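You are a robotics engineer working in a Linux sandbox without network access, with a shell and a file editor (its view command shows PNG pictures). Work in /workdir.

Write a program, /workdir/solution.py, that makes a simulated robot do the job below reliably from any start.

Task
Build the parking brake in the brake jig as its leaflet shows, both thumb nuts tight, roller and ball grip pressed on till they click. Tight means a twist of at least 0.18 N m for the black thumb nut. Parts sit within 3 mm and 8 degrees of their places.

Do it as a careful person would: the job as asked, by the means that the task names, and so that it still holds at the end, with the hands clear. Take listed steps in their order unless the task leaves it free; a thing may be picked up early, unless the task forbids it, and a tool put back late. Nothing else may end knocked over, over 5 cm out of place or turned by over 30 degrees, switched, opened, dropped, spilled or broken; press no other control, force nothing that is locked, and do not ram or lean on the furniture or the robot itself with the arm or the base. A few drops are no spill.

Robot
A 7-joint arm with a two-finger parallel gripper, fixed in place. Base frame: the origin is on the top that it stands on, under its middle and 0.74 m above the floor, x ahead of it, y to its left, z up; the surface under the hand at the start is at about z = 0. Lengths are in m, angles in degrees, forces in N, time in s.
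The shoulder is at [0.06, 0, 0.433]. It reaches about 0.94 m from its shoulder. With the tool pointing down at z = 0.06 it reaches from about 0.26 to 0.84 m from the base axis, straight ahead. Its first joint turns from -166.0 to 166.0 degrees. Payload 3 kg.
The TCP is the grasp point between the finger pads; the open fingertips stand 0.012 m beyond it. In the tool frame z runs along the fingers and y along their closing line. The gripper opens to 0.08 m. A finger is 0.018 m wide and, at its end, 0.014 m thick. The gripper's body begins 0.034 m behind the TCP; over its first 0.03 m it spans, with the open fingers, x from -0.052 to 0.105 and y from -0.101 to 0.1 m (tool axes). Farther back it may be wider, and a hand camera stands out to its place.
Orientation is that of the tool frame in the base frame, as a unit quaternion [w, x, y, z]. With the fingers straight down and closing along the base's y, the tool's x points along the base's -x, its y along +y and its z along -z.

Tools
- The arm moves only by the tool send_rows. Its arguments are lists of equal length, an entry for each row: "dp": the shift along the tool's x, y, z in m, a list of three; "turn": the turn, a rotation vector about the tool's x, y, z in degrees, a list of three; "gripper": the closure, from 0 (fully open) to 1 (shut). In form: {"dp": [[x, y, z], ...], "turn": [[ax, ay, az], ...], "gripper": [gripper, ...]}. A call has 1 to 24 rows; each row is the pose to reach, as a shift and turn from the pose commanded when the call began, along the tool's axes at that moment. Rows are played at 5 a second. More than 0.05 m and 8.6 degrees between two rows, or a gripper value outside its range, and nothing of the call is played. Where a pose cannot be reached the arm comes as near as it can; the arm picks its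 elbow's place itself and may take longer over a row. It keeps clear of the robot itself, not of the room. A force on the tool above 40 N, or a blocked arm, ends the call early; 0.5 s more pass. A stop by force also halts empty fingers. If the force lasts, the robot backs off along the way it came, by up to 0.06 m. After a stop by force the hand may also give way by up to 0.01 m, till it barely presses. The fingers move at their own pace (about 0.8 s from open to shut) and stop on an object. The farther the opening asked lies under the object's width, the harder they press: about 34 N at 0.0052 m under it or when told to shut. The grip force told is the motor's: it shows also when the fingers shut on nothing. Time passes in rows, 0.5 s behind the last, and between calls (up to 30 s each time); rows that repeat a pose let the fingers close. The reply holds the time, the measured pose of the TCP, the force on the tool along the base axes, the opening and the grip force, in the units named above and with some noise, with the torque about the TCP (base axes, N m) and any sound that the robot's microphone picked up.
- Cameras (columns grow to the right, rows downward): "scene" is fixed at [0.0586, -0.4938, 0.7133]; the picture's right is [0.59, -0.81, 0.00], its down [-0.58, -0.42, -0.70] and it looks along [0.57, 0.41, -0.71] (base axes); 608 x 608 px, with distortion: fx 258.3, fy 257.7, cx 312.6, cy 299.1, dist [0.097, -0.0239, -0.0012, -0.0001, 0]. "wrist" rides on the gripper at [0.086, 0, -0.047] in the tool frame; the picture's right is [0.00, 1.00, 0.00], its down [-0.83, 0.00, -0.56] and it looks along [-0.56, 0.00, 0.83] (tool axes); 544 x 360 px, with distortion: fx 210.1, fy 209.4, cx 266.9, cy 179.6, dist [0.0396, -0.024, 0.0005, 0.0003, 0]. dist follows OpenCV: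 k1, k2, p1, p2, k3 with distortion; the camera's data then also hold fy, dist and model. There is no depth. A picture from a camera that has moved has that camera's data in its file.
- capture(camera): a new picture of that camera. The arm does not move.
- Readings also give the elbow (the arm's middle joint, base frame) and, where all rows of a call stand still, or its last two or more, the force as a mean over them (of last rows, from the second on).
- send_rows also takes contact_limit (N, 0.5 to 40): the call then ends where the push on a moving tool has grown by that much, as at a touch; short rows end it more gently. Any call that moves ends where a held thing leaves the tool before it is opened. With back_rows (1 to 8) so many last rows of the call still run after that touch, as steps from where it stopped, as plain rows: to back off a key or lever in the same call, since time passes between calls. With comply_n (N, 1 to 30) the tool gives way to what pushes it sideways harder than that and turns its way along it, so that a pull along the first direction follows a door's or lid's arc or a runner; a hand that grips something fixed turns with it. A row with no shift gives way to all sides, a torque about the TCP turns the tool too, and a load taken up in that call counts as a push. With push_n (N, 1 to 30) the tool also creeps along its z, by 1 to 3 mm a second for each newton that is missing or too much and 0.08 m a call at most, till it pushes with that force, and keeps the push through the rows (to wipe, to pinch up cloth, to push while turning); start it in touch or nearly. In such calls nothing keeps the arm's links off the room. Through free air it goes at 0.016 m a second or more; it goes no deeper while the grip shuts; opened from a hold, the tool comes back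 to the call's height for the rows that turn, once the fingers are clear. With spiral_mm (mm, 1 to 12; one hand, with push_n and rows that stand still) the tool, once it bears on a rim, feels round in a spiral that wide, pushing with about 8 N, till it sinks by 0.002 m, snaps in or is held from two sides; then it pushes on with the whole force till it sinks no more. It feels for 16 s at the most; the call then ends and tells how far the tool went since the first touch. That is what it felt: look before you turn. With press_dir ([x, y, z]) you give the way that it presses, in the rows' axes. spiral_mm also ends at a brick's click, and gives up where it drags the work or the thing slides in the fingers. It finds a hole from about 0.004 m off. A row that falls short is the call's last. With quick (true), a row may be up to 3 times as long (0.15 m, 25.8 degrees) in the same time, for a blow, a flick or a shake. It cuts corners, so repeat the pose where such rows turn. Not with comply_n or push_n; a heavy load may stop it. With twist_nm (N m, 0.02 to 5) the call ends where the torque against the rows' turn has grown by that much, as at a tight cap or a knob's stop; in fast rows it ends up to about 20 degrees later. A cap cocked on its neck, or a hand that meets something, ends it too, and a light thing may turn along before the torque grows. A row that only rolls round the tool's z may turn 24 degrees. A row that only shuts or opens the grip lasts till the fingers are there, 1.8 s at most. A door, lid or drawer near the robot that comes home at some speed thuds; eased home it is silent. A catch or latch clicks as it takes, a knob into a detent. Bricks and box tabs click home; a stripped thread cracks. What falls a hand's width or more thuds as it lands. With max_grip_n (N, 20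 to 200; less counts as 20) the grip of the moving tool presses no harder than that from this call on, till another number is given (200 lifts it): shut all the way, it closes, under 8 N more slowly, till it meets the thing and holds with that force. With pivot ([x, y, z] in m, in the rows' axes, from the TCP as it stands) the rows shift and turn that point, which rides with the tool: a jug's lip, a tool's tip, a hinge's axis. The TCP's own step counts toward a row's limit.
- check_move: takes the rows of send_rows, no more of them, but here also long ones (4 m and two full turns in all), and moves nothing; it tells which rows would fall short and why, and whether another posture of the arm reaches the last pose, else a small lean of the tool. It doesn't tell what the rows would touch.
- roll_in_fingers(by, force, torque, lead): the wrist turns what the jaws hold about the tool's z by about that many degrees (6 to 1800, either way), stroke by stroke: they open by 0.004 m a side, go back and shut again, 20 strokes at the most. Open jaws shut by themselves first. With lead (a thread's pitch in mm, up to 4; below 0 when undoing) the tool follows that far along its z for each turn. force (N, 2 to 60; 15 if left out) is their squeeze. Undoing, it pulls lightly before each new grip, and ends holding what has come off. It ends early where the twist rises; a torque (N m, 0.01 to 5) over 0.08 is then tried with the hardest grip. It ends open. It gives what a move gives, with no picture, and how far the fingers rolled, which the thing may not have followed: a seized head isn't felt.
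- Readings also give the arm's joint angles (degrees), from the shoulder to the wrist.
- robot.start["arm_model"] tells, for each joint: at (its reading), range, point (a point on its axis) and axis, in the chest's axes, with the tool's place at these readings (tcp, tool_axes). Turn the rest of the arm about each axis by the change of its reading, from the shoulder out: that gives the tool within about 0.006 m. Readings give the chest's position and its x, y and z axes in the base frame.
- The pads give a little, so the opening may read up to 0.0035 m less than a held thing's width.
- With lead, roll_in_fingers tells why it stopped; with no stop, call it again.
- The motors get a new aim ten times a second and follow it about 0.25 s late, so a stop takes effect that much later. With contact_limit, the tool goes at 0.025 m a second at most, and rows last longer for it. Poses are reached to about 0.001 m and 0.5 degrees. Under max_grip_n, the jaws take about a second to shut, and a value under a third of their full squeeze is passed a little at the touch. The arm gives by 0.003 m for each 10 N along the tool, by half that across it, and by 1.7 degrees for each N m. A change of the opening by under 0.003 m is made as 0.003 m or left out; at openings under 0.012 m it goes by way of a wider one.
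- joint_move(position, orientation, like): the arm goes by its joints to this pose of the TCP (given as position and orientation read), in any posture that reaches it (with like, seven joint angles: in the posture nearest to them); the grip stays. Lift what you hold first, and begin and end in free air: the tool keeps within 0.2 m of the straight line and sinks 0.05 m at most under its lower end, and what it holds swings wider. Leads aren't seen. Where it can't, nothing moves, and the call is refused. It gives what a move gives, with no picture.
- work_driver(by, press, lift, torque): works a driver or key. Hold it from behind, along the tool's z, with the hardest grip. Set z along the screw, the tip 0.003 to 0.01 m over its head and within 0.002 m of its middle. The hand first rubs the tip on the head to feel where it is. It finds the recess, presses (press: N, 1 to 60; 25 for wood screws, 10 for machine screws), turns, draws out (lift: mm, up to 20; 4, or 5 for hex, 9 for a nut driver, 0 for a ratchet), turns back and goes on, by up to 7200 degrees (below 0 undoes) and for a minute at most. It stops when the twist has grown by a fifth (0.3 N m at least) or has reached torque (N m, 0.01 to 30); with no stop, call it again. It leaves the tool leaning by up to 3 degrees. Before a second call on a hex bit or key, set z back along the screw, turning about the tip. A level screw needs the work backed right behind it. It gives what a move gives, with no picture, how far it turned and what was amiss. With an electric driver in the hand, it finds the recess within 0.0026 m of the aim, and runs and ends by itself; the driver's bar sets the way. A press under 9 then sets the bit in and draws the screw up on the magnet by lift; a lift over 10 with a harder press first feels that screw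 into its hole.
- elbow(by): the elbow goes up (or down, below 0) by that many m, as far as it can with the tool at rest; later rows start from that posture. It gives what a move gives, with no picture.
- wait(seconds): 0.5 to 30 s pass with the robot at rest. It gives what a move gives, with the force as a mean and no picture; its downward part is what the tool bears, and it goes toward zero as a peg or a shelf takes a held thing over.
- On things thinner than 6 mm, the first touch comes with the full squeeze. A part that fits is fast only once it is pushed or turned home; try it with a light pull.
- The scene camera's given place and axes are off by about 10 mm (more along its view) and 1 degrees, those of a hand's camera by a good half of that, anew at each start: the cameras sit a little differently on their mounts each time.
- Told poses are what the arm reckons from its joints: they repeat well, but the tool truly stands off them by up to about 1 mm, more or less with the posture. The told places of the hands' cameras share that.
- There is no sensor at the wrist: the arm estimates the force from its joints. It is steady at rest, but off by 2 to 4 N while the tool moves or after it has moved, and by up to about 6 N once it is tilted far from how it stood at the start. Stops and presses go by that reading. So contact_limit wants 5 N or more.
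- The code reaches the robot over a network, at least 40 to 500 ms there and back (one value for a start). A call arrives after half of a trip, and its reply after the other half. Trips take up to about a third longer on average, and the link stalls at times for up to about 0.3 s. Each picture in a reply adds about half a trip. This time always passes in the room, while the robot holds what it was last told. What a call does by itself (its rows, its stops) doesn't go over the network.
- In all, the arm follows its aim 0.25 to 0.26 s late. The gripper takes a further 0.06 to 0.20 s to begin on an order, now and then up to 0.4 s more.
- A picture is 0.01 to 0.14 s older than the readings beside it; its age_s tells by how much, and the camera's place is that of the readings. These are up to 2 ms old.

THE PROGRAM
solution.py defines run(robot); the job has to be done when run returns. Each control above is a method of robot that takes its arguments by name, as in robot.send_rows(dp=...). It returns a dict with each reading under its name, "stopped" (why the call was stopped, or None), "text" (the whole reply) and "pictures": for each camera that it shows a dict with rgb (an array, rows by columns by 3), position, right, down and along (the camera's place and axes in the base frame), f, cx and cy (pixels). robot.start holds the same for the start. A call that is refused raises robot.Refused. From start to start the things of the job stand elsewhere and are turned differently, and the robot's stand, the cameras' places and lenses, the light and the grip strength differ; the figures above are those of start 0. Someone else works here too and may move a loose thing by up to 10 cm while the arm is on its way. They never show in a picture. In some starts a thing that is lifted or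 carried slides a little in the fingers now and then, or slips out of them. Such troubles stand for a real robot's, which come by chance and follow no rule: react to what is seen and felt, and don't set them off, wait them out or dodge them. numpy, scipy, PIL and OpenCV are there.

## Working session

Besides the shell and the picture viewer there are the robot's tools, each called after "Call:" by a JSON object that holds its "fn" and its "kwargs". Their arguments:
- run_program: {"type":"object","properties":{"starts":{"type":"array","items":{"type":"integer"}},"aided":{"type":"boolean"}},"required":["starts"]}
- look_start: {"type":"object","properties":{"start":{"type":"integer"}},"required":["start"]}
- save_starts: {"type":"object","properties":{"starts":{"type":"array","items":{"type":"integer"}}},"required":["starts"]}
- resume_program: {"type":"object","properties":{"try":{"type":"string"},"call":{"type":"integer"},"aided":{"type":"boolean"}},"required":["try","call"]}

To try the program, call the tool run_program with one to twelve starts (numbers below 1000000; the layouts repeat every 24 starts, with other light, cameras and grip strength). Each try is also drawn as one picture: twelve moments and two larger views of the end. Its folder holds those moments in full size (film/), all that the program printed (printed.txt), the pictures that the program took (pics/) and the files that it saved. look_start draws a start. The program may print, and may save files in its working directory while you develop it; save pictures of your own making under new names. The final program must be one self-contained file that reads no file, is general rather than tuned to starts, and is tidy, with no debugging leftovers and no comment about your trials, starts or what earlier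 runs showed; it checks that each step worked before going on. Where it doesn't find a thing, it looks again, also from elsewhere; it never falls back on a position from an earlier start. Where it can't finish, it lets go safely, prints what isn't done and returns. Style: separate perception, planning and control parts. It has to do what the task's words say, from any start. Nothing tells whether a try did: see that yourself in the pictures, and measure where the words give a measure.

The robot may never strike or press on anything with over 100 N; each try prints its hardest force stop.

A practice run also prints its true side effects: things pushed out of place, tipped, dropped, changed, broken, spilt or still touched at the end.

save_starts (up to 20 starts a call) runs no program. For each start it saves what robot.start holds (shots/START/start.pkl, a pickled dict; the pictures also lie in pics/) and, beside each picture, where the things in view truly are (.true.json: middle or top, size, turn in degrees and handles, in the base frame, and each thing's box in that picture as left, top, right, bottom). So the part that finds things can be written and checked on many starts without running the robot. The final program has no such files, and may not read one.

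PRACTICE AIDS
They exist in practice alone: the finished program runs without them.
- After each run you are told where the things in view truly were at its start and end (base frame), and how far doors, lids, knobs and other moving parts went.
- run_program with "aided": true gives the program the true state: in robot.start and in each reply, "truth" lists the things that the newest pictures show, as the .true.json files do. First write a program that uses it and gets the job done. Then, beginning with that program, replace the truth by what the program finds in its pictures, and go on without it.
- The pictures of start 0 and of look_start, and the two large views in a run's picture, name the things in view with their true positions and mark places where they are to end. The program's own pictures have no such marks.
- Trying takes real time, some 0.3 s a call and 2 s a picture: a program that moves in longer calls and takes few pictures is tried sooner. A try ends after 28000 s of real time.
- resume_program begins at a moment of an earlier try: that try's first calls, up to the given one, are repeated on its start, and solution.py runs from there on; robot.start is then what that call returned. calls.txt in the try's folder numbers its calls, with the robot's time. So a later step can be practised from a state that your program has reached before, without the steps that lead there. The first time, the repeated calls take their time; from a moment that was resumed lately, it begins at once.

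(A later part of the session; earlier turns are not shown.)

Call:
{"fn": "run_program", "kwargs": {"starts": [120,121,122,124,125,109,110], "aided": true}}

```text
start 120: the program ran to its end; ended at 2493 s after 1319 calls; force stops 0; side effects: none; picture: runs/026_start120/film.png
truly, at the start (base frame, m): studded brake mount middle [0.484, 0.183, 0.035], turned -57.0 degrees; flanged bronze bush middle [0.389, 0.17, 0.007], turned 21.0 degrees; white nylon collar middle [0.207, -0.09, 0.024], turned -134.0 degrees; flanged bronze bush middle [0.404, 0.047, 0.021], turned -63.0 degrees; white nylon collar middle [0.246, -0.128, 0.024], turned -134.0 degrees; long blue brake lever middle [0.621, -0.039, 0.018], turned 77.0 degrees; silver shoe arm middle [0.513, 0.039, 0.033], turned -166.0 degrees; orange toggle link middle [0.136, -0.16, 0.022], turned -134.0 degrees; grey brake cover middle [0.186, -0.209, 0.021], turned -134.0 degrees; black thumb nut middle [0.351, -0.091, 0.022], turned 147.0 degrees; black thumb nut middle [0.108, -0.291, 0.008], turned 74.0 degrees; red ball grip middle [0.405, -0.202, 0.015], turned -130.0 degrees; fluted shoe roller middle [0.328, -0.009, 0.025], turned -125.0 degrees; first brake kitting board middle [0.549, 0.099, 0.012], turned -140.0 degrees; brake leaflet middle [0.661, -0.277, 0.133], turned -137.0 degrees; second brake kitting board middle [0.221, -0.202, 0.012], turned -134.0 degrees
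truly, at the end (base frame, m): studded brake mount middle [0.366, -0.069, 0.039], turned -135.0 degrees; long blue brake lever middle [0.406, -0.034, 0.037], turned 4.0 degrees; silver shoe arm middle [0.305, -0.056, 0.048], turned 145.0 degrees; orange toggle link middle [0.323, -0.045, 0.039], turned -163.0 degrees; grey brake cover middle [0.347, -0.05, 0.049], turned -136.0 degrees; black thumb nut middle [0.373, -0.036, 0.06], turned 78.0 degrees; black thumb nut middle [0.333, -0.076, 0.06], turned 171.0 degrees; red ball grip middle [0.468, -0.029, 0.054], turned -113.0 degrees; fluted shoe roller middle [0.274, -0.034, 0.058], turned -79.0 degrees; first brake kitting board middle [0.549, 0.099, 0.012], turned -140.0 degrees; brake leaflet middle [0.661, -0.277, 0.133], turned -137.0 degrees; second brake kitting board middle [0.221, -0.202, 0.012], turned -134.0 degrees
Done: the brake is built.
END 1319 t 2492.7
END cpu 286 MB 590

start 121: the program ran to its end; ended at 2563 s after 1039 calls; force stops 2, the hardest at 40 N; side effects: none; picture: runs/026_start121/film.png
truly, at the start (base frame, m): studded brake mount middle [0.568, 0.365, 0.035], turned 30.0 degrees; flanged bronze bush middle [0.469, 0.202, 0.017], turned -137.0 degrees; white nylon collar middle [0.243, -0.051, 0.024], turned -135.0 degrees; white nylon collar middle [0.282, -0.09, 0.024], turned -135.0 degrees; long blue brake lever middle [0.546, 0.112, 0.018], turned -51.0 degrees; silver shoe arm middle [0.612, 0.229, 0.04], turned 50.0 degrees; orange toggle link middle [0.171, -0.12, 0.022], turned -135.0 degrees; grey brake cover middle [0.221, -0.17, 0.021], turned -135.0 degrees; black thumb nut middle [0.171, -0.255, 0.008], turned 150.0 degrees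; black thumb nut middle [0.333, -0.196, 0.018], turned -122.0 degrees; red ball grip middle [0.112, -0.266, 0.015], turned 12.0 degrees; fluted shoe roller middle [0.384, -0.011, 0.025], turned -76.0 degrees; brake leaflet middle [0.61, -0.208, 0.133], turned -137.0 degrees; second brake kitting board middle [0.256, -0.163, 0.012], turned -135.0 degrees; blue-sealed bearing middle [0.113, -0.403, 0.022], turned -135.0 degrees
truly, at the end (base frame, m): studded brake mount middle [0.401, -0.034, 0.039], turned -137.0 degrees; white nylon collar middle [0.368, -0.04, 0.041], turned 7.0 degrees; long blue brake lever middle [0.442, 0.001, 0.037], turned 4.0 degrees; silver shoe arm middle [0.34, -0.02, 0.048], turned 144.0 degrees; orange toggle link middle [0.358, -0.01, 0.039], turned -164.0 degrees; grey brake cover middle [0.383, -0.015, 0.049], turned -137.0 degrees; black thumb nut middle [0.368, -0.04, 0.06], turned 147.0 degrees; black thumb nut middle [0.409, -0.002, 0.06], turned -5.0 degrees; red ball grip middle [0.503, 0.006, 0.054], turned -93.0 degrees; fluted shoe roller middle [0.31, 0.002, 0.058], turned -9.0 degrees; brake leaflet middle [0.61, -0.208, 0.133], turned -137.0 degrees; second brake kitting board middle [0.255, -0.165, 0.012], turned -135.0 degrees; blue-sealed bearing middle [0.113, -0.403, 0.022], turned -135.0 degrees; gold axle spacer middle [0.064, -0.354, 0.022], turned -135.0 degrees
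Done: the brake is built.
END 1039 t 2562.5
END cpu 214 MB 619

start 122: the program ran to its end; ended at 2406 s after 1224 calls; force stops 0; side effects: none; picture: runs/026_start122/film.png
truly, at the start (base frame, m): studded brake mount middle [0.264, 0.155, 0.03], turned 172.0 degrees; flanged bronze bush middle [0.524, -0.152, 0.021], turned 175.0 degrees; white nylon collar middle [0.495, -0.273, 0.024], turned -77.0 degrees; flanged bronze bush middle [0.582, -0.097, 0.021], turned 38.0 degrees; white nylon collar middle [0.548, -0.261, 0.024], turned -77.0 degrees; long blue brake lever middle [0.406, -0.103, 0.026], turned 90.0 degrees; silver shoe arm middle [0.369, 0.214, 0.04], turned 147.0 degrees; orange toggle link middle [0.516, -0.371, 0.022], turned -77.0 degrees; grey brake cover middle [0.584, -0.355, 0.021], turned -77.0 degrees; black thumb nut middle [0.488, -0.039, 0.022], turned 26.0 degrees; black thumb nut middle [0.79, -0.114, 0.008], turned -69.0 degrees; red ball grip middle [0.668, -0.259, 0.025], turned -30.0 degrees; fluted shoe roller middle [0.596, -0.283, 0.021], turned 116.0 degrees; brake leaflet middle [0.696, 0.14, 0.133], turned -44.0 degrees; first brake kitting board middle [0.365, 0.085, 0.012], turned -38.0 degrees
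truly, at the end (base frame, m): studded brake mount middle [0.529, -0.094, 0.039], turned -45.0 degrees; white nylon collar middle [0.496, -0.086, 0.041], turned -30.0 degrees; long blue brake lever middle [0.493, -0.053, 0.037], turned 95.0 degrees; silver shoe arm middle [0.515, -0.155, 0.048], turned -126.0 degrees; orange toggle link middle [0.505, -0.137, 0.039], turned 106.0 degrees; grey brake cover middle [0.51, -0.112, 0.049], turned -46.0 degrees; black thumb nut middle [0.496, -0.086, 0.06], turned 108.0 degrees; black thumb nut middle [0.536, -0.126, 0.06], turned 156.0 degrees; red ball grip middle [0.488, 0.008, 0.054], turned -51.0 degrees; fluted shoe roller middle [0.493, -0.185, 0.058], turned 49.0 degrees; brake leaflet middle [0.696, 0.14, 0.133], turned -44.0 degrees; first brake kitting board middle [0.365, 0.085, 0.012], turned -38.0 degrees
Done: the brake is built.
END 1224 t 2405.9
END cpu 235 MB 621

start 124: the program ran to its end; ended at 2487 s after 1146 calls; force stops 0; side effects: none; picture: runs/026_start124/film.png
truly, at the start (base frame, m): studded brake mount middle [0.666, 0.244, 0.032], turned 83.0 degrees; flanged bronze bush middle [0.629, 0.141, 0.017], turned -123.0 degrees; white nylon collar middle [0.235, -0.058, 0.024], turned -135.0 degrees; flanged bronze bush middle [0.444, 0.246, 0.007], turned -9.0 degrees; white nylon collar middle [0.274, -0.097, 0.024], turned -135.0 degrees; long blue brake lever middle [0.448, -0.103, 0.012], turned -132.0 degrees; silver shoe arm middle [0.537, -0.039, 0.031], turned -65.0 degrees; orange toggle link middle [0.163, -0.127, 0.022], turned -135.0 degrees; grey brake cover middle [0.212, -0.177, 0.021], turned -135.0 degrees; black thumb nut middle [0.12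, -0.212, 0.008], turned 168.0 degrees; black thumb nut middle [0.394, -0.055, 0.022], turned 78.0 degrees; red ball grip middle [0.288, -0.257, 0.025], turned -150.0 degrees; fluted shoe roller middle [0.388, -0.278, 0.011], turned 105.0 degrees; brake leaflet middle [0.624, -0.261, 0.133], turned -133.0 degrees; second brake kitting board middle [0.247, -0.17, 0.012], turned -135.0 degrees; first brake kitting board middle [0.624, 0.108, 0.012], turned -143.0 degrees
truly, at the end (base frame, m): studded brake mount middle [0.402, -0.034, 0.039], turned -137.0 degrees; long blue brake lever middle [0.443, 0.002, 0.037], turned 5.0 degrees; silver shoe arm middle [0.341, -0.02, 0.048], turned 145.0 degrees; orange toggle link middle [0.359, -0.01, 0.039], turned -164.0 degrees; grey brake cover middle [0.384, -0.015, 0.049], turned -137.0 degrees; black thumb nut middle [0.369, -0.04, 0.06], turned 84.0 degrees; black thumb nut middle [0.41, -0.001, 0.06], turned 34.0 degrees; red ball grip middle [0.504, 0.008, 0.054], turned 146.0 degrees; fluted shoe roller middle [0.31, 0.001, 0.058], turned -39.0 degrees; brake leaflet middle [0.624, -0.261, 0.133], turned -133.0 degrees; second brake kitting board middle [0.247, -0.17, 0.012], turned -135.0 degrees; first brake kitting board middle [0.624, 0.108, 0.012], turned -143.0 degrees
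Done: the brake is built.
END 1146 t 2486.6
END cpu 231 MB 630

start 125: the program ran to its end; ended at 2228 s after 1156 calls; force stops 1, the hardest at 40 N; side effects: none; picture: runs/026_start125/film.png
truly, at the start (base frame, m): studded brake mount middle [0.269, 0.283, 0.033], turned 146.0 degrees; flanged bronze bush middle [0.202, -0.127, 0.021], turned 3.0 degrees; white nylon collar middle [0.144, -0.277, 0.024], turned -108.0 degrees; flanged bronze bush middle [0.3, 0.084, 0.017], turned 69.0 degrees; white nylon collar middle [0.196, -0.294, 0.024], turned -108.0 degrees; long blue brake lever middle [0.415, 0.012, 0.012], turned -162.0 degrees; silver shoe arm middle [0.259, -0.095, 0.037], turned 65.0 degrees; orange toggle link middle [0.111, -0.372, 0.022], turned -108.0 degrees; grey brake cover middle [0.178, -0.393, 0.021], turned -108.0 degrees; black thumb nut middle [0.393, -0.466, 0.008], turned -35.0 degrees; black thumb nut middle [0.441, -0.331, 0.008], turned -80.0 degrees; red ball grip middle [0.237, -0.357, 0.025], turned 137.0 degrees; fluted shoe roller middle [0.421, -0.093, 0.011], turned -115.0 degrees; first brake kitting board middle [0.324, 0.146, 0.012], turned -112.0 degrees; brake leaflet middle [0.64, -0.126, 0.133], turned -84.0 degrees
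truly, at the end (base frame, m): studded brake mount middle [0.308, -0.141, 0.039], turned -91.0 degrees; long blue brake lever middle [0.312, -0.087, 0.037], turned 50.0 degrees; silver shoe arm middle [0.255, -0.174, 0.048], turned -171.0 degrees; orange toggle link middle [0.261, -0.155, 0.039], turned 60.0 degrees; grey brake cover middle [0.282, -0.14, 0.049], turned -92.0 degrees; black thumb nut middle [0.289, -0.169, 0.06], turned 22.0 degrees; black thumb nut middle [0.29, -0.113, 0.06], turned -136.0 degrees; red ball grip middle [0.352, -0.04, 0.054], turned 26.0 degrees; fluted shoe roller middle [0.218, -0.18, 0.058], turned 23.0 degrees; first brake kitting board middle [0.324, 0.146, 0.012], turned -112.0 degrees; brake leaflet middle [0.64, -0.126, 0.133], turned -84.0 degrees
Done: the brake is built.
END 1156 t 2227.8
END cpu 235 MB 617

start 109: the program ran to its end; ended at 2122 s after 1057 calls; force stops 1, the hardest at 40 N; side effects: none; picture: runs/026_start109/film.png
truly, at the start (base frame, m): studded brake mount middle [0.27, -0.012, 0.035], turned 55.0 degrees; flanged bronze bush middle [0.196, 0.086, 0.007], turned 41.0 degrees; white nylon collar middle [0.53, -0.403, 0.024], turned -10.0 degrees; flanged bronze bush middle [0.525, -0.06, 0.021], turned -106.0 degrees; white nylon collar middle [0.539, -0.349, 0.024], turned -10.0 degrees; long blue brake lever middle [0.527, 0.131, 0.018], turned -150.0 degrees; silver shoe arm middle [0.387, -0.186, 0.023], turned -103.0 degrees; orange toggle link middle [0.628, -0.422, 0.022], turned -10.0 degrees; grey brake cover middle [0.64, -0.353, 0.021], turned -10.0 degrees; black thumb nut middle [0.443, -0.017, 0.022], turned -79.0 degrees; black thumb nut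 middle [0.685, -0.066, 0.008], turned -153.0 degrees; red ball grip middle [0.509, -0.101, 0.031], turned -146.0 degrees; fluted shoe roller middle [0.612, -0.009, 0.011], turned -114.0 degrees; first brake kitting board middle [0.346, 0.071, 0.012], turned -45.0 degrees; brake leaflet middle [0.776, 0.158, 0.133], turned -42.0 degrees; second brake kitting board middle [0.614, -0.329, 0.012], turned -10.0 degrees
truly, at the end (base frame, m): studded brake mount middle [0.529, -0.094, 0.039], turned -46.0 degrees; long blue brake lever middle [0.493, -0.053, 0.037], turned 94.0 degrees; silver shoe arm middle [0.515, -0.155, 0.048], turned -125.0 degrees; orange toggle link middle [0.505, -0.137, 0.039], turned -73.0 degrees; grey brake cover middle [0.51, -0.112, 0.049], turned -46.0 degrees; black thumb nut middle [0.496, -0.086, 0.06], turned -12.0 degrees; black thumb nut middle [0.535, -0.126, 0.06], turned 122.0 degrees; red ball grip middle [0.488, 0.009, 0.054], turned -177.0 degrees; fluted shoe roller middle [0.493, -0.185, 0.058], turned -61.0 degrees; first brake kitting board middle [0.346, 0.071, 0.012], turned -45.0 degrees; brake leaflet middle [0.776, 0.158, 0.133], turned -42.0 degrees; second brake kitting board middle [0.614, -0.329, 0.012], turned -10.0 degrees
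Done: the brake is built.
END 1057 t 2121.9
END cpu 217 MB 647

start 110: the program ran to its end; ended at 2469 s after 1248 calls; force stops 0; side effects: none; picture: runs/026_start110/film.png
truly, at the start (base frame, m): studded brake mount middle [0.405, 0.137, 0.025], turned 21.0 degrees; flanged bronze bush middle [0.508, 0.407, 0.007], turned -128.0 degrees; white nylon collar middle [0.546, 0.139, 0.024], turned -2.0 degrees; flanged bronze bush middle [0.031, 0.319, 0.007], turned 98.0 degrees; white nylon collar middle [0.549, 0.194, 0.024], turned -2.0 degrees; long blue brake lever middle [0.274, 0.457, 0.012], turned -176.0 degrees; silver shoe arm middle [0.235, 0.156, 0.023], turned 16.0 degrees; orange toggle link middle [0.646, 0.133, 0.022], turned -2.0 degrees; grey brake cover middle [0.649, 0.203, 0.021], turned -2.0 degrees; black thumb nut middle [0.513, 0.476, 0.008], turned 169.0 degrees; black thumb nut middle [0.396, 0.325, 0.022], turned 149.0 degrees; red ball grip middle [0.58, 0.463, 0.015], turned 79.0 degrees; fluted shoe roller middle [0.784, 0.254, 0.011], turned -13.0 degrees; second brake kitting board middle [0.62, 0.224, 0.012], turned -2.0 degrees; first brake kitting board middle [0.157, 0.267, 0.012], turned 17.0 degrees; brake leaflet middle [0.374, 0.637, 0.133], turned 1.0 degrees
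truly, at the end (base frame, m): studded brake mount middle [0.441, 0.308, 0.039], turned -1.0 degrees; long blue brake lever middle [0.387, 0.311, 0.037], turned 140.0 degrees; silver shoe arm middle [0.474, 0.255, 0.048], turned -80.0 degrees; orange toggle link middle [0.454, 0.261, 0.039], turned 151.0 degrees; grey brake cover middle [0.44, 0.282, 0.049], turned -1.0 degrees; black thumb nut middle [0.468, 0.289, 0.06], turned -93.0 degrees; black thumb nut middle [0.412, 0.29, 0.06], turned 150.0 degrees; red ball grip middle [0.339, 0.351, 0.054], turned -132.0 degrees; fluted shoe roller middle [0.48, 0.218, 0.058], turned 94.0 degrees; second brake kitting board middle [0.62, 0.224, 0.012], turned -2.0 degrees; first brake kitting board middle [0.157, 0.267, 0.012], turned 17.0 degrees; brake leaflet middle [0.374, 0.637, 0.133], turned 1.0 degrees
Done: the brake is built.
END 1248 t 2468.5
END cpu 248 MB 656
```

```bash
cd /workdir; for d in runs/026_*; do echo "== $d"; grep -n "Trying again\|Gave\|!!\|SWUNG\|MISSED\|NO GRIP\|PINCH\|above 40\|blocked\|too high" $d/trace.txt | cut -c1-170; done
```

```text
== runs/026_start109
121:Trying again: the grip on the shoe arm missed.
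258:    #934 in hand share 0.28 SWUNG moved [-2.24  0.16 -2.95] rv[-0.3 -9.9 -0.5] gap 21.0
== runs/026_start110
16:    MISSED thumb nut score 0.00/0.00  err[-0.07  0.7  -0.35] tilt 0/0
18:    MISSED thumb nut score 0.00/0.00  
63:    grip PINCH lean 16 ways 1 1 w 11.8 cost 3.1 q[  58.   30.   25.  158.   -5.    5. -124.]
90:Trying again: the lever has moved.
202:Trying again: a part slipped out of the fingers.
256:Trying again: the roller slipped out of the fingers.
259:Trying again: a part slipped out of the fingers.
== runs/026_start120
40:Trying again: a part slipped out of the fingers.
60:Trying again: a part slipped out of the fingers.
180:    MISSED collar score 0.01/0.01  err[257.22 164.74  -3.78] tilt 40/0
== runs/026_start121
150:Trying again: the grip on the collar missed.
== runs/026_start122
229:    grip PINCH lean 43 ways 2 2 w 25.9 cost 5.2 q[ -24.   60.   12.  106.  -14.  -26. -185.]
254:Trying again: the thumb nut did not go onto its seat.
== runs/026_start124
70:Trying again: the grip on the bush missed.
73:    MISSED bush score 0.00/0.00  err[37.98 41.49 -0.18] tilt 0/0
256:    grip PINCH lean 23 ways 1 1 w 24.1 cost 7.5 q[  3.  42. -27. 151.  16. -17.  50.]
258:    #984 in hand share 0.15 SWUNG moved [1.36 1.22 1.46] rv[0.  8.7 0.2] gap 20.7
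== runs/026_start125
62:Trying again: the grip on the bush missed.
65:    MISSED bush score 0.00/0.00  err[-26.21  88.32  -0.19] tilt 0/0
139:Trying again: a part slipped out of the fingers.
```

View /workdir/runs/026_start121/film.png

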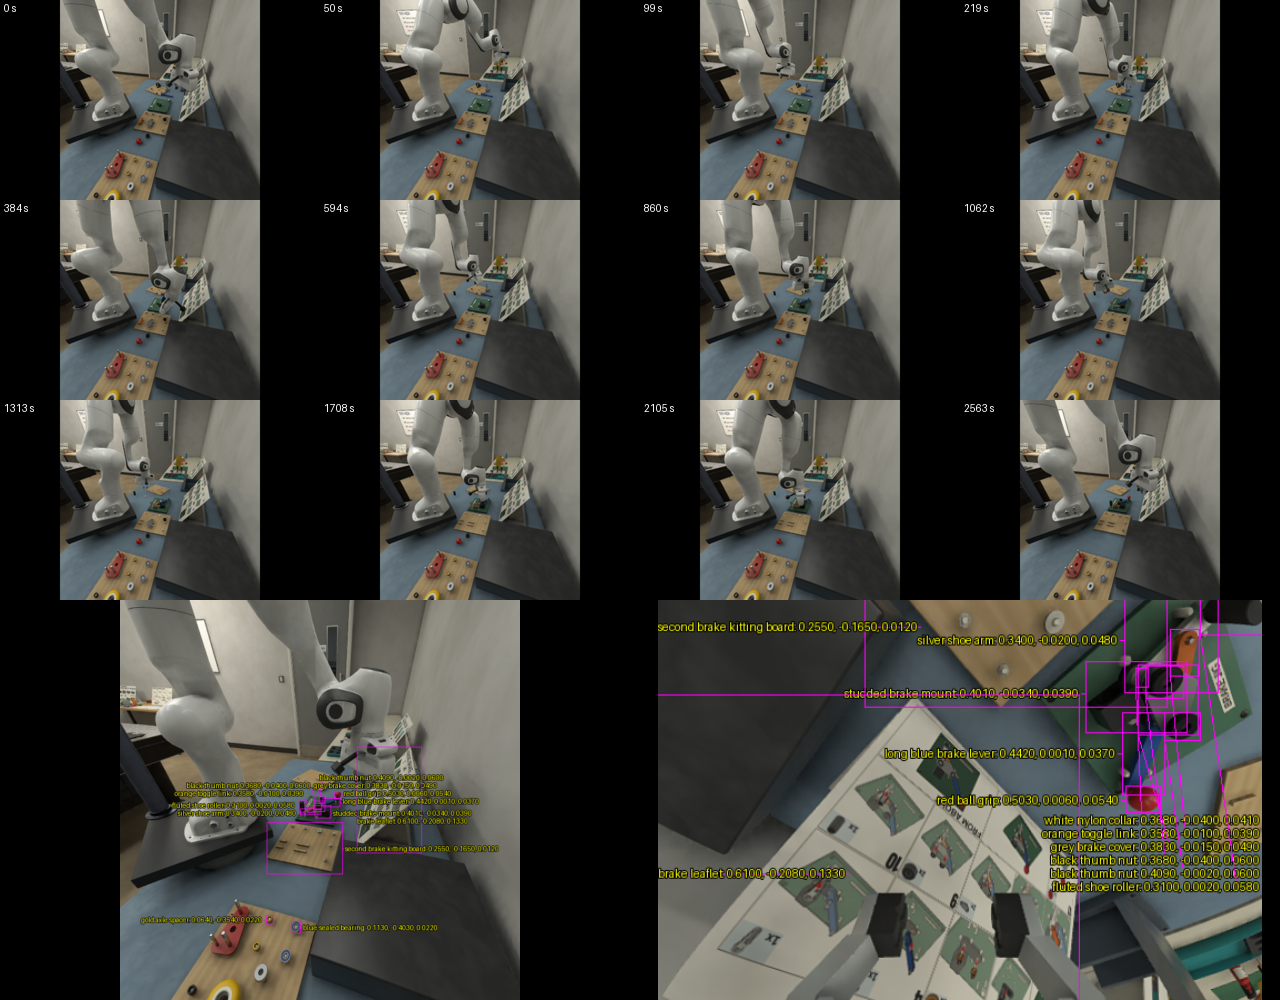

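```bash
cd /workdir && ls runs/026_start121 runs/026_start121/film; for d in runs/026_start121 runs/026_start125 runs/026_start109; do echo == $d; grep -n "40 N\|force on the tool" $d/trace.txt | cut -c1-330; done; sed -n 140,160p runs/026_start121/trace.txt | cut -c1-250
```

```text
runs/026_start121:
calls.txt
film
film.png
log.pkl
pics
printed.txt
solution.py
trace.txt

runs/026_start121/film:
00_0s.png
01_50s.png
02_99s.png
03_219s.png
04_384s.png
05_594s.png
06_860s.png
07_1062s.png
08_1313s.png
09_1708s.png
10_2105s.png
11_2563s.png
== runs/026_start121
112:    #400 send_rows {'contact_limit': 7} p[341.2 216.2  15.2] F[ 0.4  0.3 -1.2] M[ 0.02 -0.25 -0.3 ] gap61.6 turn: [130.0, -280.0] / stops so far: 1, the hardest at 40 N / stopped in row 10: the force on the tool passed its limit at 40 N (the readings are from after the stop); the commanded pose is now the measured one
139:    #471 send_rows {'contact_limit': 7} p[409.9  -1.6  48.8] F[ 0.4 -1.6 -0.1] M[ 0.31 -0.33 -0.16] gap17.2 turn: [170.0, -260.0] / stops so far: 1, the hardest at 40 N / stopped in row 22: touch's line, as far along as the tool got
149:    #495 send_rows {} p[247.8 -46.8  41.8] F[ 1.1  0.2 -1.6] M[ 0.06  0.11 -0.16] gap0.0 mean force: [2.29, -0.06, 4.64] / turn: [150.0, -290.0] / stops so far: 2, the hardest at 40 N / stopped in row 1: the force on the tool passed its limit at 40 N (the readings are from after the stop); the commanded pose is now the measu
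172:    #558 send_rows {'contact_limit': 7} p[369.1 -40.8  49.1] F[ 0.6 -1.2  0.8] M[ 0.34 -0.17  0.02] gap16.8 turn: [150.0, -320.0] / stops so far: 2, the hardest at 40 N / stopped in row 22: touch's line, as far along as the tool got
212:    #665 send_rows {'contact_limit': 7} p[409.   -1.6  76.6] F[0.6 0.  0.5] M[0.2  0.   0.21] gap25.0 turn: [220.0, -230.0] / stops so far: 2, the hardest at 40 N / stopped in row 6: touch's line, as far along as the tool got
215:    #690 send_rows {'twist_nm': 0.25} p[408.8  -1.6  74.3] F[ 0.8 -0.9  0.1] M[ 0.21 -0.13 -0.04] gap24.6 turn: [270.0, -180.0] / stops so far: 2, the hardest at 40 N / stopped in row 3: the torque grew by the amount asked; the commanded pose is now the measured one
216:    #698 send_rows {'twist_nm': 0.25} p[409.4  -1.2  73.6] F[ 1.8 -1.8  0.8] M[ 0.41 -0.04  0.05] gap25.0 turn: [250.0, -210.0] / stops so far: 2, the hardest at 40 N / stopped in row 6: the torque grew by the amount asked; the commanded pose is now the measured one
217:    #746 send_rows {'twist_nm': 0.25} p[408.4  -2.1  69.2] F[-0.6  1.3  0.9] M[ 0.29 -0.22 -0.14] gap24.6 turn: [250.0, -210.0] / stops so far: 2, the hardest at 40 N / stopped in row 7: the torque grew by the amount asked; the commanded pose is now the measured one
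218:    #750 send_rows {'twist_nm': 0.25} p[409.   -1.9  69.1] F[-0.5 -1.5  0.3] M[ 0.32 -0.07  0.07] gap24.6 turn: [270.0, -180.0] / stops so far: 2, the hardest at 40 N / stopped in row 3: the torque grew by the amount asked; the commanded pose is now the measured one
219:    #754 roll_in_fingers {'by': 300, 'torque': 0.3, 'force': 60} p[409.1  -1.6  68.7] F[ 1.   0.1 -1. ] M[ 0.19 -0.05 -0.01] gap39.8 mean force: [0.89, 0.11, -0.99] / stops so far: 2, the hardest at 40 N / fingers rolled: 12.0 / strokes: 2 / stopped: the twist at the wrist rose to the torque asked for
233:    #790 send_rows {'contact_limit': 7} p[369.3 -41.3  76.3] F[ 0.7 -0.6 -0.6] M[ 0.2  -0.2  -0.01] gap25.4 turn: [250.0, -240.0] / stops so far: 2, the hardest at 40 N / stopped in row 7: touch's line, as far along as the tool got
236:    #863 send_rows {'twist_nm': 0.25} p[368.8 -40.9  69.2] F[ 1.5 -1.6 -0.5] M[ 0.47  0.04 -0.05] gap25.0 turn: [240.0, -250.0] / stops so far: 2, the hardest at 40 N / stopped in row 10: the torque grew by the amount asked; the commanded pose is now the measured one
237:    #867 send_rows {'twist_nm': 0.25} p[368.7 -40.7  68.5] F[ 1.6 -3.   0.2] M[ 0.3  -0.13 -0.14] gap25.0 turn: [200.0, -280.0] / stops so far: 2, the hardest at 40 N / stopped in row 15: the torque grew by the amount asked; the commanded pose is now the measured one
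238:    #871 send_rows {'twist_nm': 0.25} p[368.5 -40.8  68.6] F[ 2.5 -1.1  0.2] M[ 0.17 -0.02 -0.06] gap25.0 turn: [290.0, -190.0] / stops so far: 2, the hardest at 40 N / stopped in row 4: the torque grew by the amount asked; the commanded pose is now the measured one
239:    #875 send_rows {'twist_nm': 0.25} p[368.5 -40.5  68.5] F[ 0.3 -2.7 -0.7] M[ 0.37 -0.06  0.09] gap25.0 turn: [220.0, -260.0] / stops so far: 2, the hardest at 40 N / stopped in row 13: the torque grew by the amount asked; the commanded pose is now the measured one
240:    #879 send_rows {'twist_nm': 0.25} p[369.  -40.9  68.8] F[ 1.5 -1.2 -0.1] M[ 0.2  -0.07  0.01] gap25.0 turn: [290.0, -190.0] / stops so far: 2, the hardest at 40 N / stopped in row 4: the torque grew by the amount asked; the commanded pose is now the measured one
241:    #883 send_rows {'twist_nm': 0.25} p[368.5 -41.8  68.8] F[ 1.1 -1.2  1.1] M[ 0.31  0.08 -0.16] gap24.6 turn: [290.0, -190.0] / stops so far: 2, the hardest at 40 N / stopped in row 3: the torque grew by the amount asked; the commanded pose is now the measured one
242:    #887 roll_in_fingers {'by': 300, 'torque': 0.3, 'force': 60} p[368.9 -40.1  68.7] F[ 0.9 -2.  -1.1] M[ 0.24 -0.04 -0.04] gap39.8 mean force: [0.92, -2.11, -1.03] / stops so far: 2, the hardest at 40 N / fingers rolled: 39.0 / strokes: 2 / stopped: the twist at the wrist rose to the torque asked for
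256:    #924 send_rows {'contact_limit': 7} p[310.9   2.1  70.1] F[ 0.5 -0.1  0.8] M[ 0.16 -0.07 -0.07] gap21.1 turn: [170.0, -270.0] / stops so far: 2, the hardest at 40 N / stopped in row 3: touch's line, as far along as the tool got
259:    #925 send_rows {'contact_limit': 18} p[310.9   2.   68.9] F[ 0.6 -0.3  0.4] M[0.21 0.14 0.  ] gap21.5 turn: [170.0, -270.0] / heard: snap / stops so far: 2, the hardest at 40 N / stopped in row 6: touch's line, as far along as the tool got
271:    #961 send_rows {'contact_limit': 7} p[252.  315.2  24.3] F[-0.6 -0.7  2.5] M[ 0.16 -0.3  -0.22] gap29.3 turn: [270.0, -190.0] / stops so far: 2, the hardest at 40 N / stopped in row 10: touch's line, as far along as the tool got
281:    #989 send_rows {'contact_limit': 7} p[252.9 316.8  24.9] F[ 0.7 -1.5 -0.2] M[ 0.25 -0.07 -0.07] gap30.4 turn: [340.0, -70.0] / stops so far: 2, the hardest at 40 N / stopped in row 11: touch's line, as far along as the tool got
295:    #1020 send_rows {'contact_limit': 18} p[503.5   5.8  59.8] F[0.7 1.2 1.8] M[ 0.16 -0.01  0.1 ] gap30.4 turn: [170.0, -260.0] / heard: snap / stops so far: 2, the hardest at 40 N / stopped in row 9: touch's line, as far along as the tool got
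== runs/026_start125
231:    #756 send_rows {'twist_nm': 0.25} p[ 289.1 -112.5   75.1] F[-0.4 -4.3 -0.4] M[ 0.43  0.13 -0.02] gap24.8 turn: [240.0, -200.0] / stops so far: 1, the hardest at 40 N / stopped in row 12: the force on the tool passed its limit at 40 N (the readings are from after the stop); the commanded pose is now the measured one
232:    #824 send_rows {'twist_nm': 0.25} p[ 290.  -113.1   68.9] F[-2.8 -1.4 -0.5] M[0.21 0.04 0.13] gap24.4 turn: [310.0, -130.0] / stops so far: 1, the hardest at 40 N / stopped in row 3: the torque grew by the amount asked; the commanded pose is now the measured one
233:    #828 send_rows {'twist_nm': 0.25} p[ 289.9 -112.6   68.2] F[-2.3 -3.2 -0.6] M[ 0.23 -0.06  0.15] gap24.4 turn: [310.0, -130.0] / stops so far: 1, the hardest at 40 N / stopped in row 3: the torque grew by the amount asked; the commanded pose is now the measured one
234:    #832 roll_in_fingers {'by': 300, 'torque': 0.3, 'force': 60} p[ 290.3 -112.9   68.3] F[ 0.6 -3.5 -0.8] M[ 0.52  0.06 -0.1 ] gap38.5 mean force: [0.49, -3.48, -0.71] / stops so far: 1, the hardest at 40 N / fingers rolled: 12.0 / strokes: 2 / stopped: the twist at the wrist rose to the torque asked for
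246:    #869 send_rows {'contact_limit': 7} p[ -46.7 -523.2   21.2] F[ 0.5 -1.   1.5] M[-0.15  0.3   0.12] gap24.4 turn: [130.0, -250.0] / stops so far: 1, the hardest at 40 N / stopped in row 11: touch's line, as far along as the tool got
258:    #900 send_rows {'contact_limit': 7} p[ 290.1 -168.7   77.3] F[ 1.4 -0.9 -3.3] M[ 0.12 -0.09  0.06] gap24.8 turn: [260.0, -210.0] / stops so far: 1, the hardest at 40 N / stopped in row 7: touch's line, as far along as the tool got
261:    #905 send_rows {'twist_nm': 0.25} p[ 289.7 -169.3   77. ] F[ 0.1 -1.8 -0.1] M[0.21 0.04 0.1 ] gap24.8 turn: [290.0, -170.0] / stops so far: 1, the hardest at 40 N / stopped in row 4: the torque grew by the amount asked; the commanded pose is now the measured one
262:    #945 send_rows {'twist_nm': 0.25} p[ 289.8 -168.6   72.8] F[ 0.2 -0.7 -0.1] M[-0.16  0.13  0.08] gap24.4 turn: [240.0, -220.0] / stops so far: 1, the hardest at 40 N / stopped in row 11: the torque grew by the amount asked; the commanded pose is now the measured one
263:    #949 send_rows {'twist_nm': 0.25} p[ 289.3 -168.9   73.1] F[-0.1 -1.5  0.6] M[0.07 0.05 0.19] gap25.2 turn: [300.0, -160.0] / stops so far: 1, the hardest at 40 N / stopped in row 3: the torque grew by the amount asked; the commanded pose is now the measured one
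264:    #965 send_rows {'twist_nm': 0.25} p[ 289.7 -169.6   72.5] F[-0.3  0.2 -0.6] M[0.2  0.14 0.02] gap24.4 turn: [290.0, -170.0] / stops so far: 1, the hardest at 40 N / stopped in row 5: the torque grew by the amount asked; the commanded pose is now the measured one
265:    #985 send_rows {'twist_nm': 0.25} p[ 289.7 -168.9   69.9] F[ 1.8 -1.4  0.5] M[0.15 0.14 0.15] gap24.4 turn: [260.0, -210.0] / stops so far: 1, the hardest at 40 N / stopped in row 9: the torque grew by the amount asked; the commanded pose is now the measured one
266:    #989 send_rows {'twist_nm': 0.25} p[ 288.6 -169.    69.4] F[ 1.1 -1.4 -0.2] M[0.09 0.01 0.02] gap24.4 turn: [310.0, -150.0] / stops so far: 1, the hardest at 40 N / stopped in row 3: the torque grew by the amount asked; the commanded pose is now the measured one
267:    #993 send_rows {'twist_nm': 0.25} p[ 289.3 -169.6   69.2] F[ 3.6 -1.8  0.2] M[-0.04 -0.08 -0.2 ] gap24.4 turn: [310.0, -150.0] / stops so far: 1, the hardest at 40 N / stopped in row 3: the torque grew by the amount asked; the commanded pose is now the measured one
268:    #997 roll_in_fingers {'by': 300, 'torque': 0.3, 'force': 60} p[ 288.9 -167.6   69.6] F[ 0.1 -2.  -0.9] M[ 0.3  -0.11  0.14] gap38.5 mean force: [0.16, -1.9, -0.83] / stops so far: 1, the hardest at 40 N / fingers rolled: 12.0 / strokes: 2 / stopped: the twist at the wrist rose to the torque asked for
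280:    #1039 send_rows {'contact_limit': 7} p[ -40.5 -527.8   37.9] F[ 1.7 -1.5 -0.6] M[ 0.27  0.18 -0.04] gap20.7 turn: [190.0, -360.0] / stops so far: 1, the hardest at 40 N / stopped in row 10: touch's line, as far along as the tool got
292:    #1072 send_rows {'contact_limit': 7} p[ 217.8 -180.2   69.3] F[ 0.3 -2.7 -0.6] M[0.28 0.15 0.02] gap21.1 turn: [170.0, -270.0] / heard: snap / stops so far: 1, the hardest at 40 N / stopped in row 4: touch's line, as far along as the tool got
317:    #1138 send_rows {'contact_limit': 7} p[351.7 -40.   61.4] F[ 0.4 -3.   0.6] M[ 0.3   0.06 -0.02] gap28.9 turn: [190.0, -280.0] / stops so far: 1, the hardest at 40 N / stopped in row 14: touch's line, as far along as the tool got
320:    #1139 send_rows {'contact_limit': 18} p[351.8 -40.1  60. ] F[ 0.5 -0.2 10.4] M[0.18 0.02 0.07] gap28.9 turn: [180.0, -280.0] / heard: snap / stops so far: 1, the hardest at 40 N / stopped in row 6: touch's line, as far along as the tool got
== runs/026_start109
120:    #440 send_rows {} p[ 387.1 -181.7   13.1] F[-0.7  0.3  0.2] M[-0.19 -0.16  0.22] gap22.7 mean force: [-0.79, 0.54, 5.1] / turn: [120.0, -360.0] / stops so far: 1, the hardest at 40 N / stopped in row 1: the force on the tool passed its limit at 40 N (the readings are from after the stop); the commanded pose is now the me
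134:    #474 send_rows {'contact_limit': 7} p[ 518.5 -149.8   38.2] F[-1.1 -0.1  2.2] M[ 0.06 -0.21  0.35] gap17.4 turn: [240.0, -180.0] / stops so far: 1, the hardest at 40 N / stopped in row 6: touch's line, as far along as the tool got
150:    #514 send_rows {'contact_limit': 7} p[ 511.2 -150.2   48.7] F[-0.1  0.3  1.3] M[-0.19 -0.12  0.23] gap14.6 turn: [110.0, -310.0] / stops so far: 1, the hardest at 40 N / stopped in row 11: touch's line, as far along as the tool got
181:    #592 send_rows {'contact_limit': 7} p[ 536.7 -124.9   48. ] F[-1.7  0.2  2.5] M[-0.08 -0.28  0.27] gap17.1 turn: [220.0, -200.0] / stops so far: 1, the hardest at 40 N / stopped in row 23: touch's line, as far along as the tool got
197:    #628 send_rows {'contact_limit': 7} p[ 511.2 -110.5   61. ] F[-2.1  1.4  2.9] M[-0.14 -0.35  0.33] gap40.9 turn: [130.0, -290.0] / stops so far: 1, the hardest at 40 N / stopped in row 15: touch's line, as far along as the tool got
213:    #667 send_rows {'contact_limit': 7} p[496.8 -85.1  75.8] F[-1.3  0.1  3. ] M[-0.07 -0.28  0.22] gap25.2 turn: [210.0, -210.0] / stops so far: 1, the hardest at 40 N / stopped in row 7: touch's line, as far along as the tool got
216:    #692 send_rows {'twist_nm': 0.25} p[497.  -85.2  73.1] F[-1.5  0.6  2.6] M[-0.28 -0.3   0.19] gap24.9 turn: [170.0, -260.0] / stops so far: 1, the hardest at 40 N / stopped in row 14: the torque grew by the amount asked; the commanded pose is now the measured one
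217:    #696 send_rows {'twist_nm': 0.25} p[497.4 -84.9  72.9] F[-1.   0.2  2.8] M[ 0.01 -0.22  0.38] gap25.2 turn: [240.0, -190.0] / stops so far: 1, the hardest at 40 N / stopped in row 5: the torque grew by the amount asked; the commanded pose is now the measured one
218:    #704 send_rows {'twist_nm': 0.25} p[496.8 -85.5  73. ] F[-0.5  0.   1.2] M[-0.25 -0.01  0.27] gap25.2 turn: [250.0, -170.0] / stops so far: 1, the hardest at 40 N / stopped in row 4: the torque grew by the amount asked; the commanded pose is now the measured one
219:    #708 send_rows {'twist_nm': 0.25} p[497.4 -85.6  72. ] F[-0.8 -0.6  1.5] M[ 0.03 -0.02  0.31] gap24.9 turn: [180.0, -250.0] / stops so far: 1, the hardest at 40 N / stopped in row 13: the torque grew by the amount asked; the commanded pose is now the measured one
220:    #720 send_rows {'twist_nm': 0.25} p[497.1 -84.9  71.6] F[-0.2  0.5  2.5] M[-0.26 -0.22  0.24] gap24.9 turn: [240.0, -190.0] / stops so far: 1, the hardest at 40 N / stopped in row 5: the torque grew by the amount asked; the commanded pose is now the measured one
221:    #732 send_rows {'twist_nm': 0.25} p[497.1 -85.2  70. ] F[-0.8  0.7  1.5] M[-0.29 -0.1   0.28] gap24.9 turn: [210.0, -220.0] / stops so far: 1, the hardest at 40 N / stopped in row 9: the torque grew by the amount asked; the commanded pose is now the measured one
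222:    #744 send_rows {'twist_nm': 0.25} p[497.  -85.2  68.8] F[-1.9 -0.7  1.4] M[-0.08 -0.45  0.45] gap25.2 turn: [170.0, -260.0] / stops so far: 1, the hardest at 40 N / stopped in row 14: the torque grew by the amount asked; the commanded pose is now the measured one
223:    #756 send_rows {'twist_nm': 0.25} p[497.  -85.6  68.4] F[-2.1 -1.5  2.3] M[-0.12 -0.21  0.25] gap24.9 turn: [260.0, -170.0] / stops so far: 1, the hardest at 40 N / stopped in row 3: the torque grew by the amount asked; the commanded pose is now the measured one
224:    #760 send_rows {'twist_nm': 0.25} p[497.5 -84.9  68.1] F[-4.5 -0.4  1.7] M[-0.14 -0.48  0.38] gap25.2 turn: [250.0, -170.0] / stops so far: 1, the hardest at 40 N / stopped in row 4: the torque grew by the amount asked; the commanded pose is now the measured one
225:    #764 roll_in_fingers {'by': 300, 'torque': 0.3, 'force': 60} p[497.4 -84.2  67.7] F[-0.6  0.7  2.1] M[-0.16 -0.15  0.05] gap39.8 mean force: [-0.61, 0.8, 1.95] / stops so far: 1, the hardest at 40 N / fingers rolled: 49.0 / strokes: 2 / stopped: the twist at the wrist rose to the torque asked for
239:    #800 send_rows {'contact_limit': 7} p[ 536.3 -125.5   76.6] F[-1.4  0.4  2. ] M[-0.2  -0.34  0.26] gap24.6 turn: [210.0, -210.0] / stops so far: 1, the hardest at 40 N / stopped in row 7: touch's line, as far along as the tool got
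242:    #825 send_rows {'twist_nm': 0.25} p[ 536.  -125.6   73.8] F[-0.5 -0.5  2.2] M[ 0.04 -0.11  0.26] gap24.9 turn: [250.0, -170.0] / stops so far: 1, the hardest at 40 N / stopped in row 4: the torque grew by the amount asked; the commanded pose is now the measured one
243:    #853 send_rows {'twist_nm': 0.25} p[ 535.7 -125.6   71.7] F[-0.7  0.2  1.3] M[-0.08 -0.24  0.36] gap25.2 turn: [220.0, -200.0] / stops so far: 1, the hardest at 40 N / stopped in row 7: the torque grew by the amount asked; the commanded pose is now the measured one
244:    #873 send_rows {'twist_nm': 0.25} p[ 535.7 -126.    69.7] F[-1.   0.9  1.9] M[-0.05 -0.05  0.18] gap24.6 turn: [180.0, -240.0] / stops so far: 1, the hardest at 40 N / stopped in row 12: the torque grew by the amount asked; the commanded pose is now the measured one
245:    #881 send_rows {'twist_nm': 0.25} p[ 536.5 -125.2   69. ] F[-0.7  2.2  0.2] M[-0.13 -0.54  0.07] gap25.2 turn: [210.0, -210.0] / stops so far: 1, the hardest at 40 N / stopped in row 9: the torque grew by the amount asked; the commanded pose is now the measured one
246:    #885 send_rows {'twist_nm': 0.25} p[ 535.1 -126.4   69.3] F[-1.1  1.   2.2] M[-0.13 -0.22  0.1 ] gap24.9 turn: [240.0, -180.0] / stops so far: 1, the hardest at 40 N / stopped in row 5: the torque grew by the amount asked; the commanded pose is now the measured one
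247:    #889 send_rows {'twist_nm': 0.25} p[ 536.  -126.4   69. ] F[-0.7 -0.5  2.4] M[-0.17  0.06  0.34] gap24.9 turn: [150.0, -270.0] / stops so far: 1, the hardest at 40 N / stopped in row 16: the torque grew by the amount asked; the commanded pose is now the measured one
248:    #893 send_rows {'twist_nm': 0.25} p[ 536.1 -125.2   68.3] F[-2.5  1.2  0.8] M[-0.15 -0.5   0.12] gap24.9 turn: [240.0, -180.0] / stops so far: 1, the hardest at 40 N / stopped in row 6: the torque grew by the amount asked; the commanded pose is now the measured one
249:    #897 send_rows {'twist_nm': 0.25} p[ 535.4 -125.9   69.2] F[-0.1  1.1  0.3] M[-0.02 -0.07  0.2 ] gap25.5 turn: [260.0, -160.0] / stops so far: 1, the hardest at 40 N / stopped in row 3: the torque grew by the amount asked; the commanded pose is now the measured one
250:    #901 roll_in_fingers {'by': 300, 'torque': 0.3, 'force': 60} p[ 535.1 -125.3   68.3] F[ 0.1 -0.1  1.1] M[-0.05 -0.16  0.3 ] gap39.2 mean force: [0.14, 0.05, 1.01] / stops so far: 1, the hardest at 40 N / fingers rolled: 27.0 / strokes: 2 / stopped: the twist at the wrist rose to the torque asked for
262:    #940 send_rows {'contact_limit': 7} p[ 301.7 -222.6   35.3] F[-1.6 -2.7  2.8] M[ 0.15 -0.43 -0.2 ] gap21.0 turn: [180.0, -230.0] / stops so far: 1, the hardest at 40 N / stopped in row 10: touch's line, as far along as the tool got
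274:    #972 send_rows {'contact_limit': 7} p[ 493.9 -184.5   70.3] F[-0.4 -0.8  3.5] M[0.02 0.05 0.37] gap21.3 turn: [170.0, -260.0] / stops so far: 1, the hardest at 40 N / stopped in row 3: touch's line, as far along as the tool got
277:    #973 send_rows {'contact_limit': 18} p[ 494.2 -185.    69.2] F[-1.4 -0.7  1.2] M[ 0.08 -0.04  0.34] gap21.3 turn: [170.0, -260.0] / heard: snap / stops so far: 1, the hardest at 40 N / stopped in row 10: touch's line, as far along as the tool got
289:    #1006 send_rows {'contact_limit': 7} p[ 350.8 -372.3   24.9] F[0.5 0.5 2.6] M[-0.42 -0.06  0.2 ] gap30.2 turn: [310.0, -90.0] / stops so far: 1, the hardest at 40 N / stopped in row 10: touch's line, as far along as the tool got
301:    #1038 send_rows {'contact_limit': 7} p[488.7   9.3  59.8] F[ 0.4 -0.6  2.5] M[ 0.08 -0.12  0.32] gap29.1 turn: [170.0, -260.0] / stops so far: 1, the hardest at 40 N / stopped in row 13: touch's line, as far along as the tool got
304:    #1039 send_rows {'contact_limit': 18} p[488.3   9.5  58.5] F[-0.9  0.6  2.8] M[ 0.07 -0.22  0.37] gap29.1 turn: [170.0, -260.0] / heard: snap / stops so far: 1, the hardest at 40 N / stopped in row 9: touch's line, as far along as the tool got
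    slide_on True off [-0.11 -0.08 -0.45] F[ 0.4 -1.6 -0.1]
      view off [-0.9  -0.12 -0.26] rv[ 0.22  0.2  -0.3 ] mount[-0.15 -0.02]0.4 lever[-0.25 -0.14]0.2 shoe [ 0.35 -0.07]0.3
      sits collar True share 0.73 shown 1.7 [ 0.01  0.01 -0.25] rv[-0. -0.  0.]
    built collar [0. 0. 0.] rv[0. 0. 0.] err[ 0.21 -0.18  0.5 ] tilt 0/0
#478 t1183 cpu169 build_in collar
    saw collar score 0.40/0.24 [144. -77.  28.] err[0.22 0.57 4.07] tilt 39/0
  #487 t1196 cpu171 take collar collar
    grip lean 23 ways 1 1 w 17.8 cost 15.0 q[ 13.  19. -25. 171. -54.  12.  58.]
    sight [-0.48 -0.44  0.01] err[-0.26  0.13  4.08] tilt 39/0
    #495 send_rows {} p[247.8 -46.8  41.8] F[ 1.1  0.2 -1.6] M[ 0.06  0.11 -0.16] gap0.0 mean force: [2.29, -0.06, 4.64] / turn: [150.0, -290.0] / stops so far: 2, the hardest at 40 N / stopped in row 1: the force on the tool passed its limit at 40 N
Trying again: the grip on the collar missed.
#497 t1226 cpu173 recover 
#499 t1231 cpu173 build_in collar
    saw collar score 0.40/0.26 [147. -78.  28.] err[-0.69  1.03  4.33] tilt 38/0
  #509 t1250 cpu175 take collar collar
    grip lean 16 ways 2 2 w 17.8 cost 16.7 q[ -14.   16.   -9.  171.  -60.    9. -126.]
    sight [-0.22 -0.15 -0.02] err[-0.92  0.89  4.32] tilt 38/0
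    #520 in hand share 0.35 moved [ 0.01 -0.4   5.38] rv[ 0.  0. -0.] gap 17.2
  #520 t1275 cpu177 put_on collar
  #520 t1275 cpu177 put_aside 
    #523 in hand share 0.21 moved [-0.   -0.09  5.55] rv[ 0. -0. -0.] gap 17.2
```

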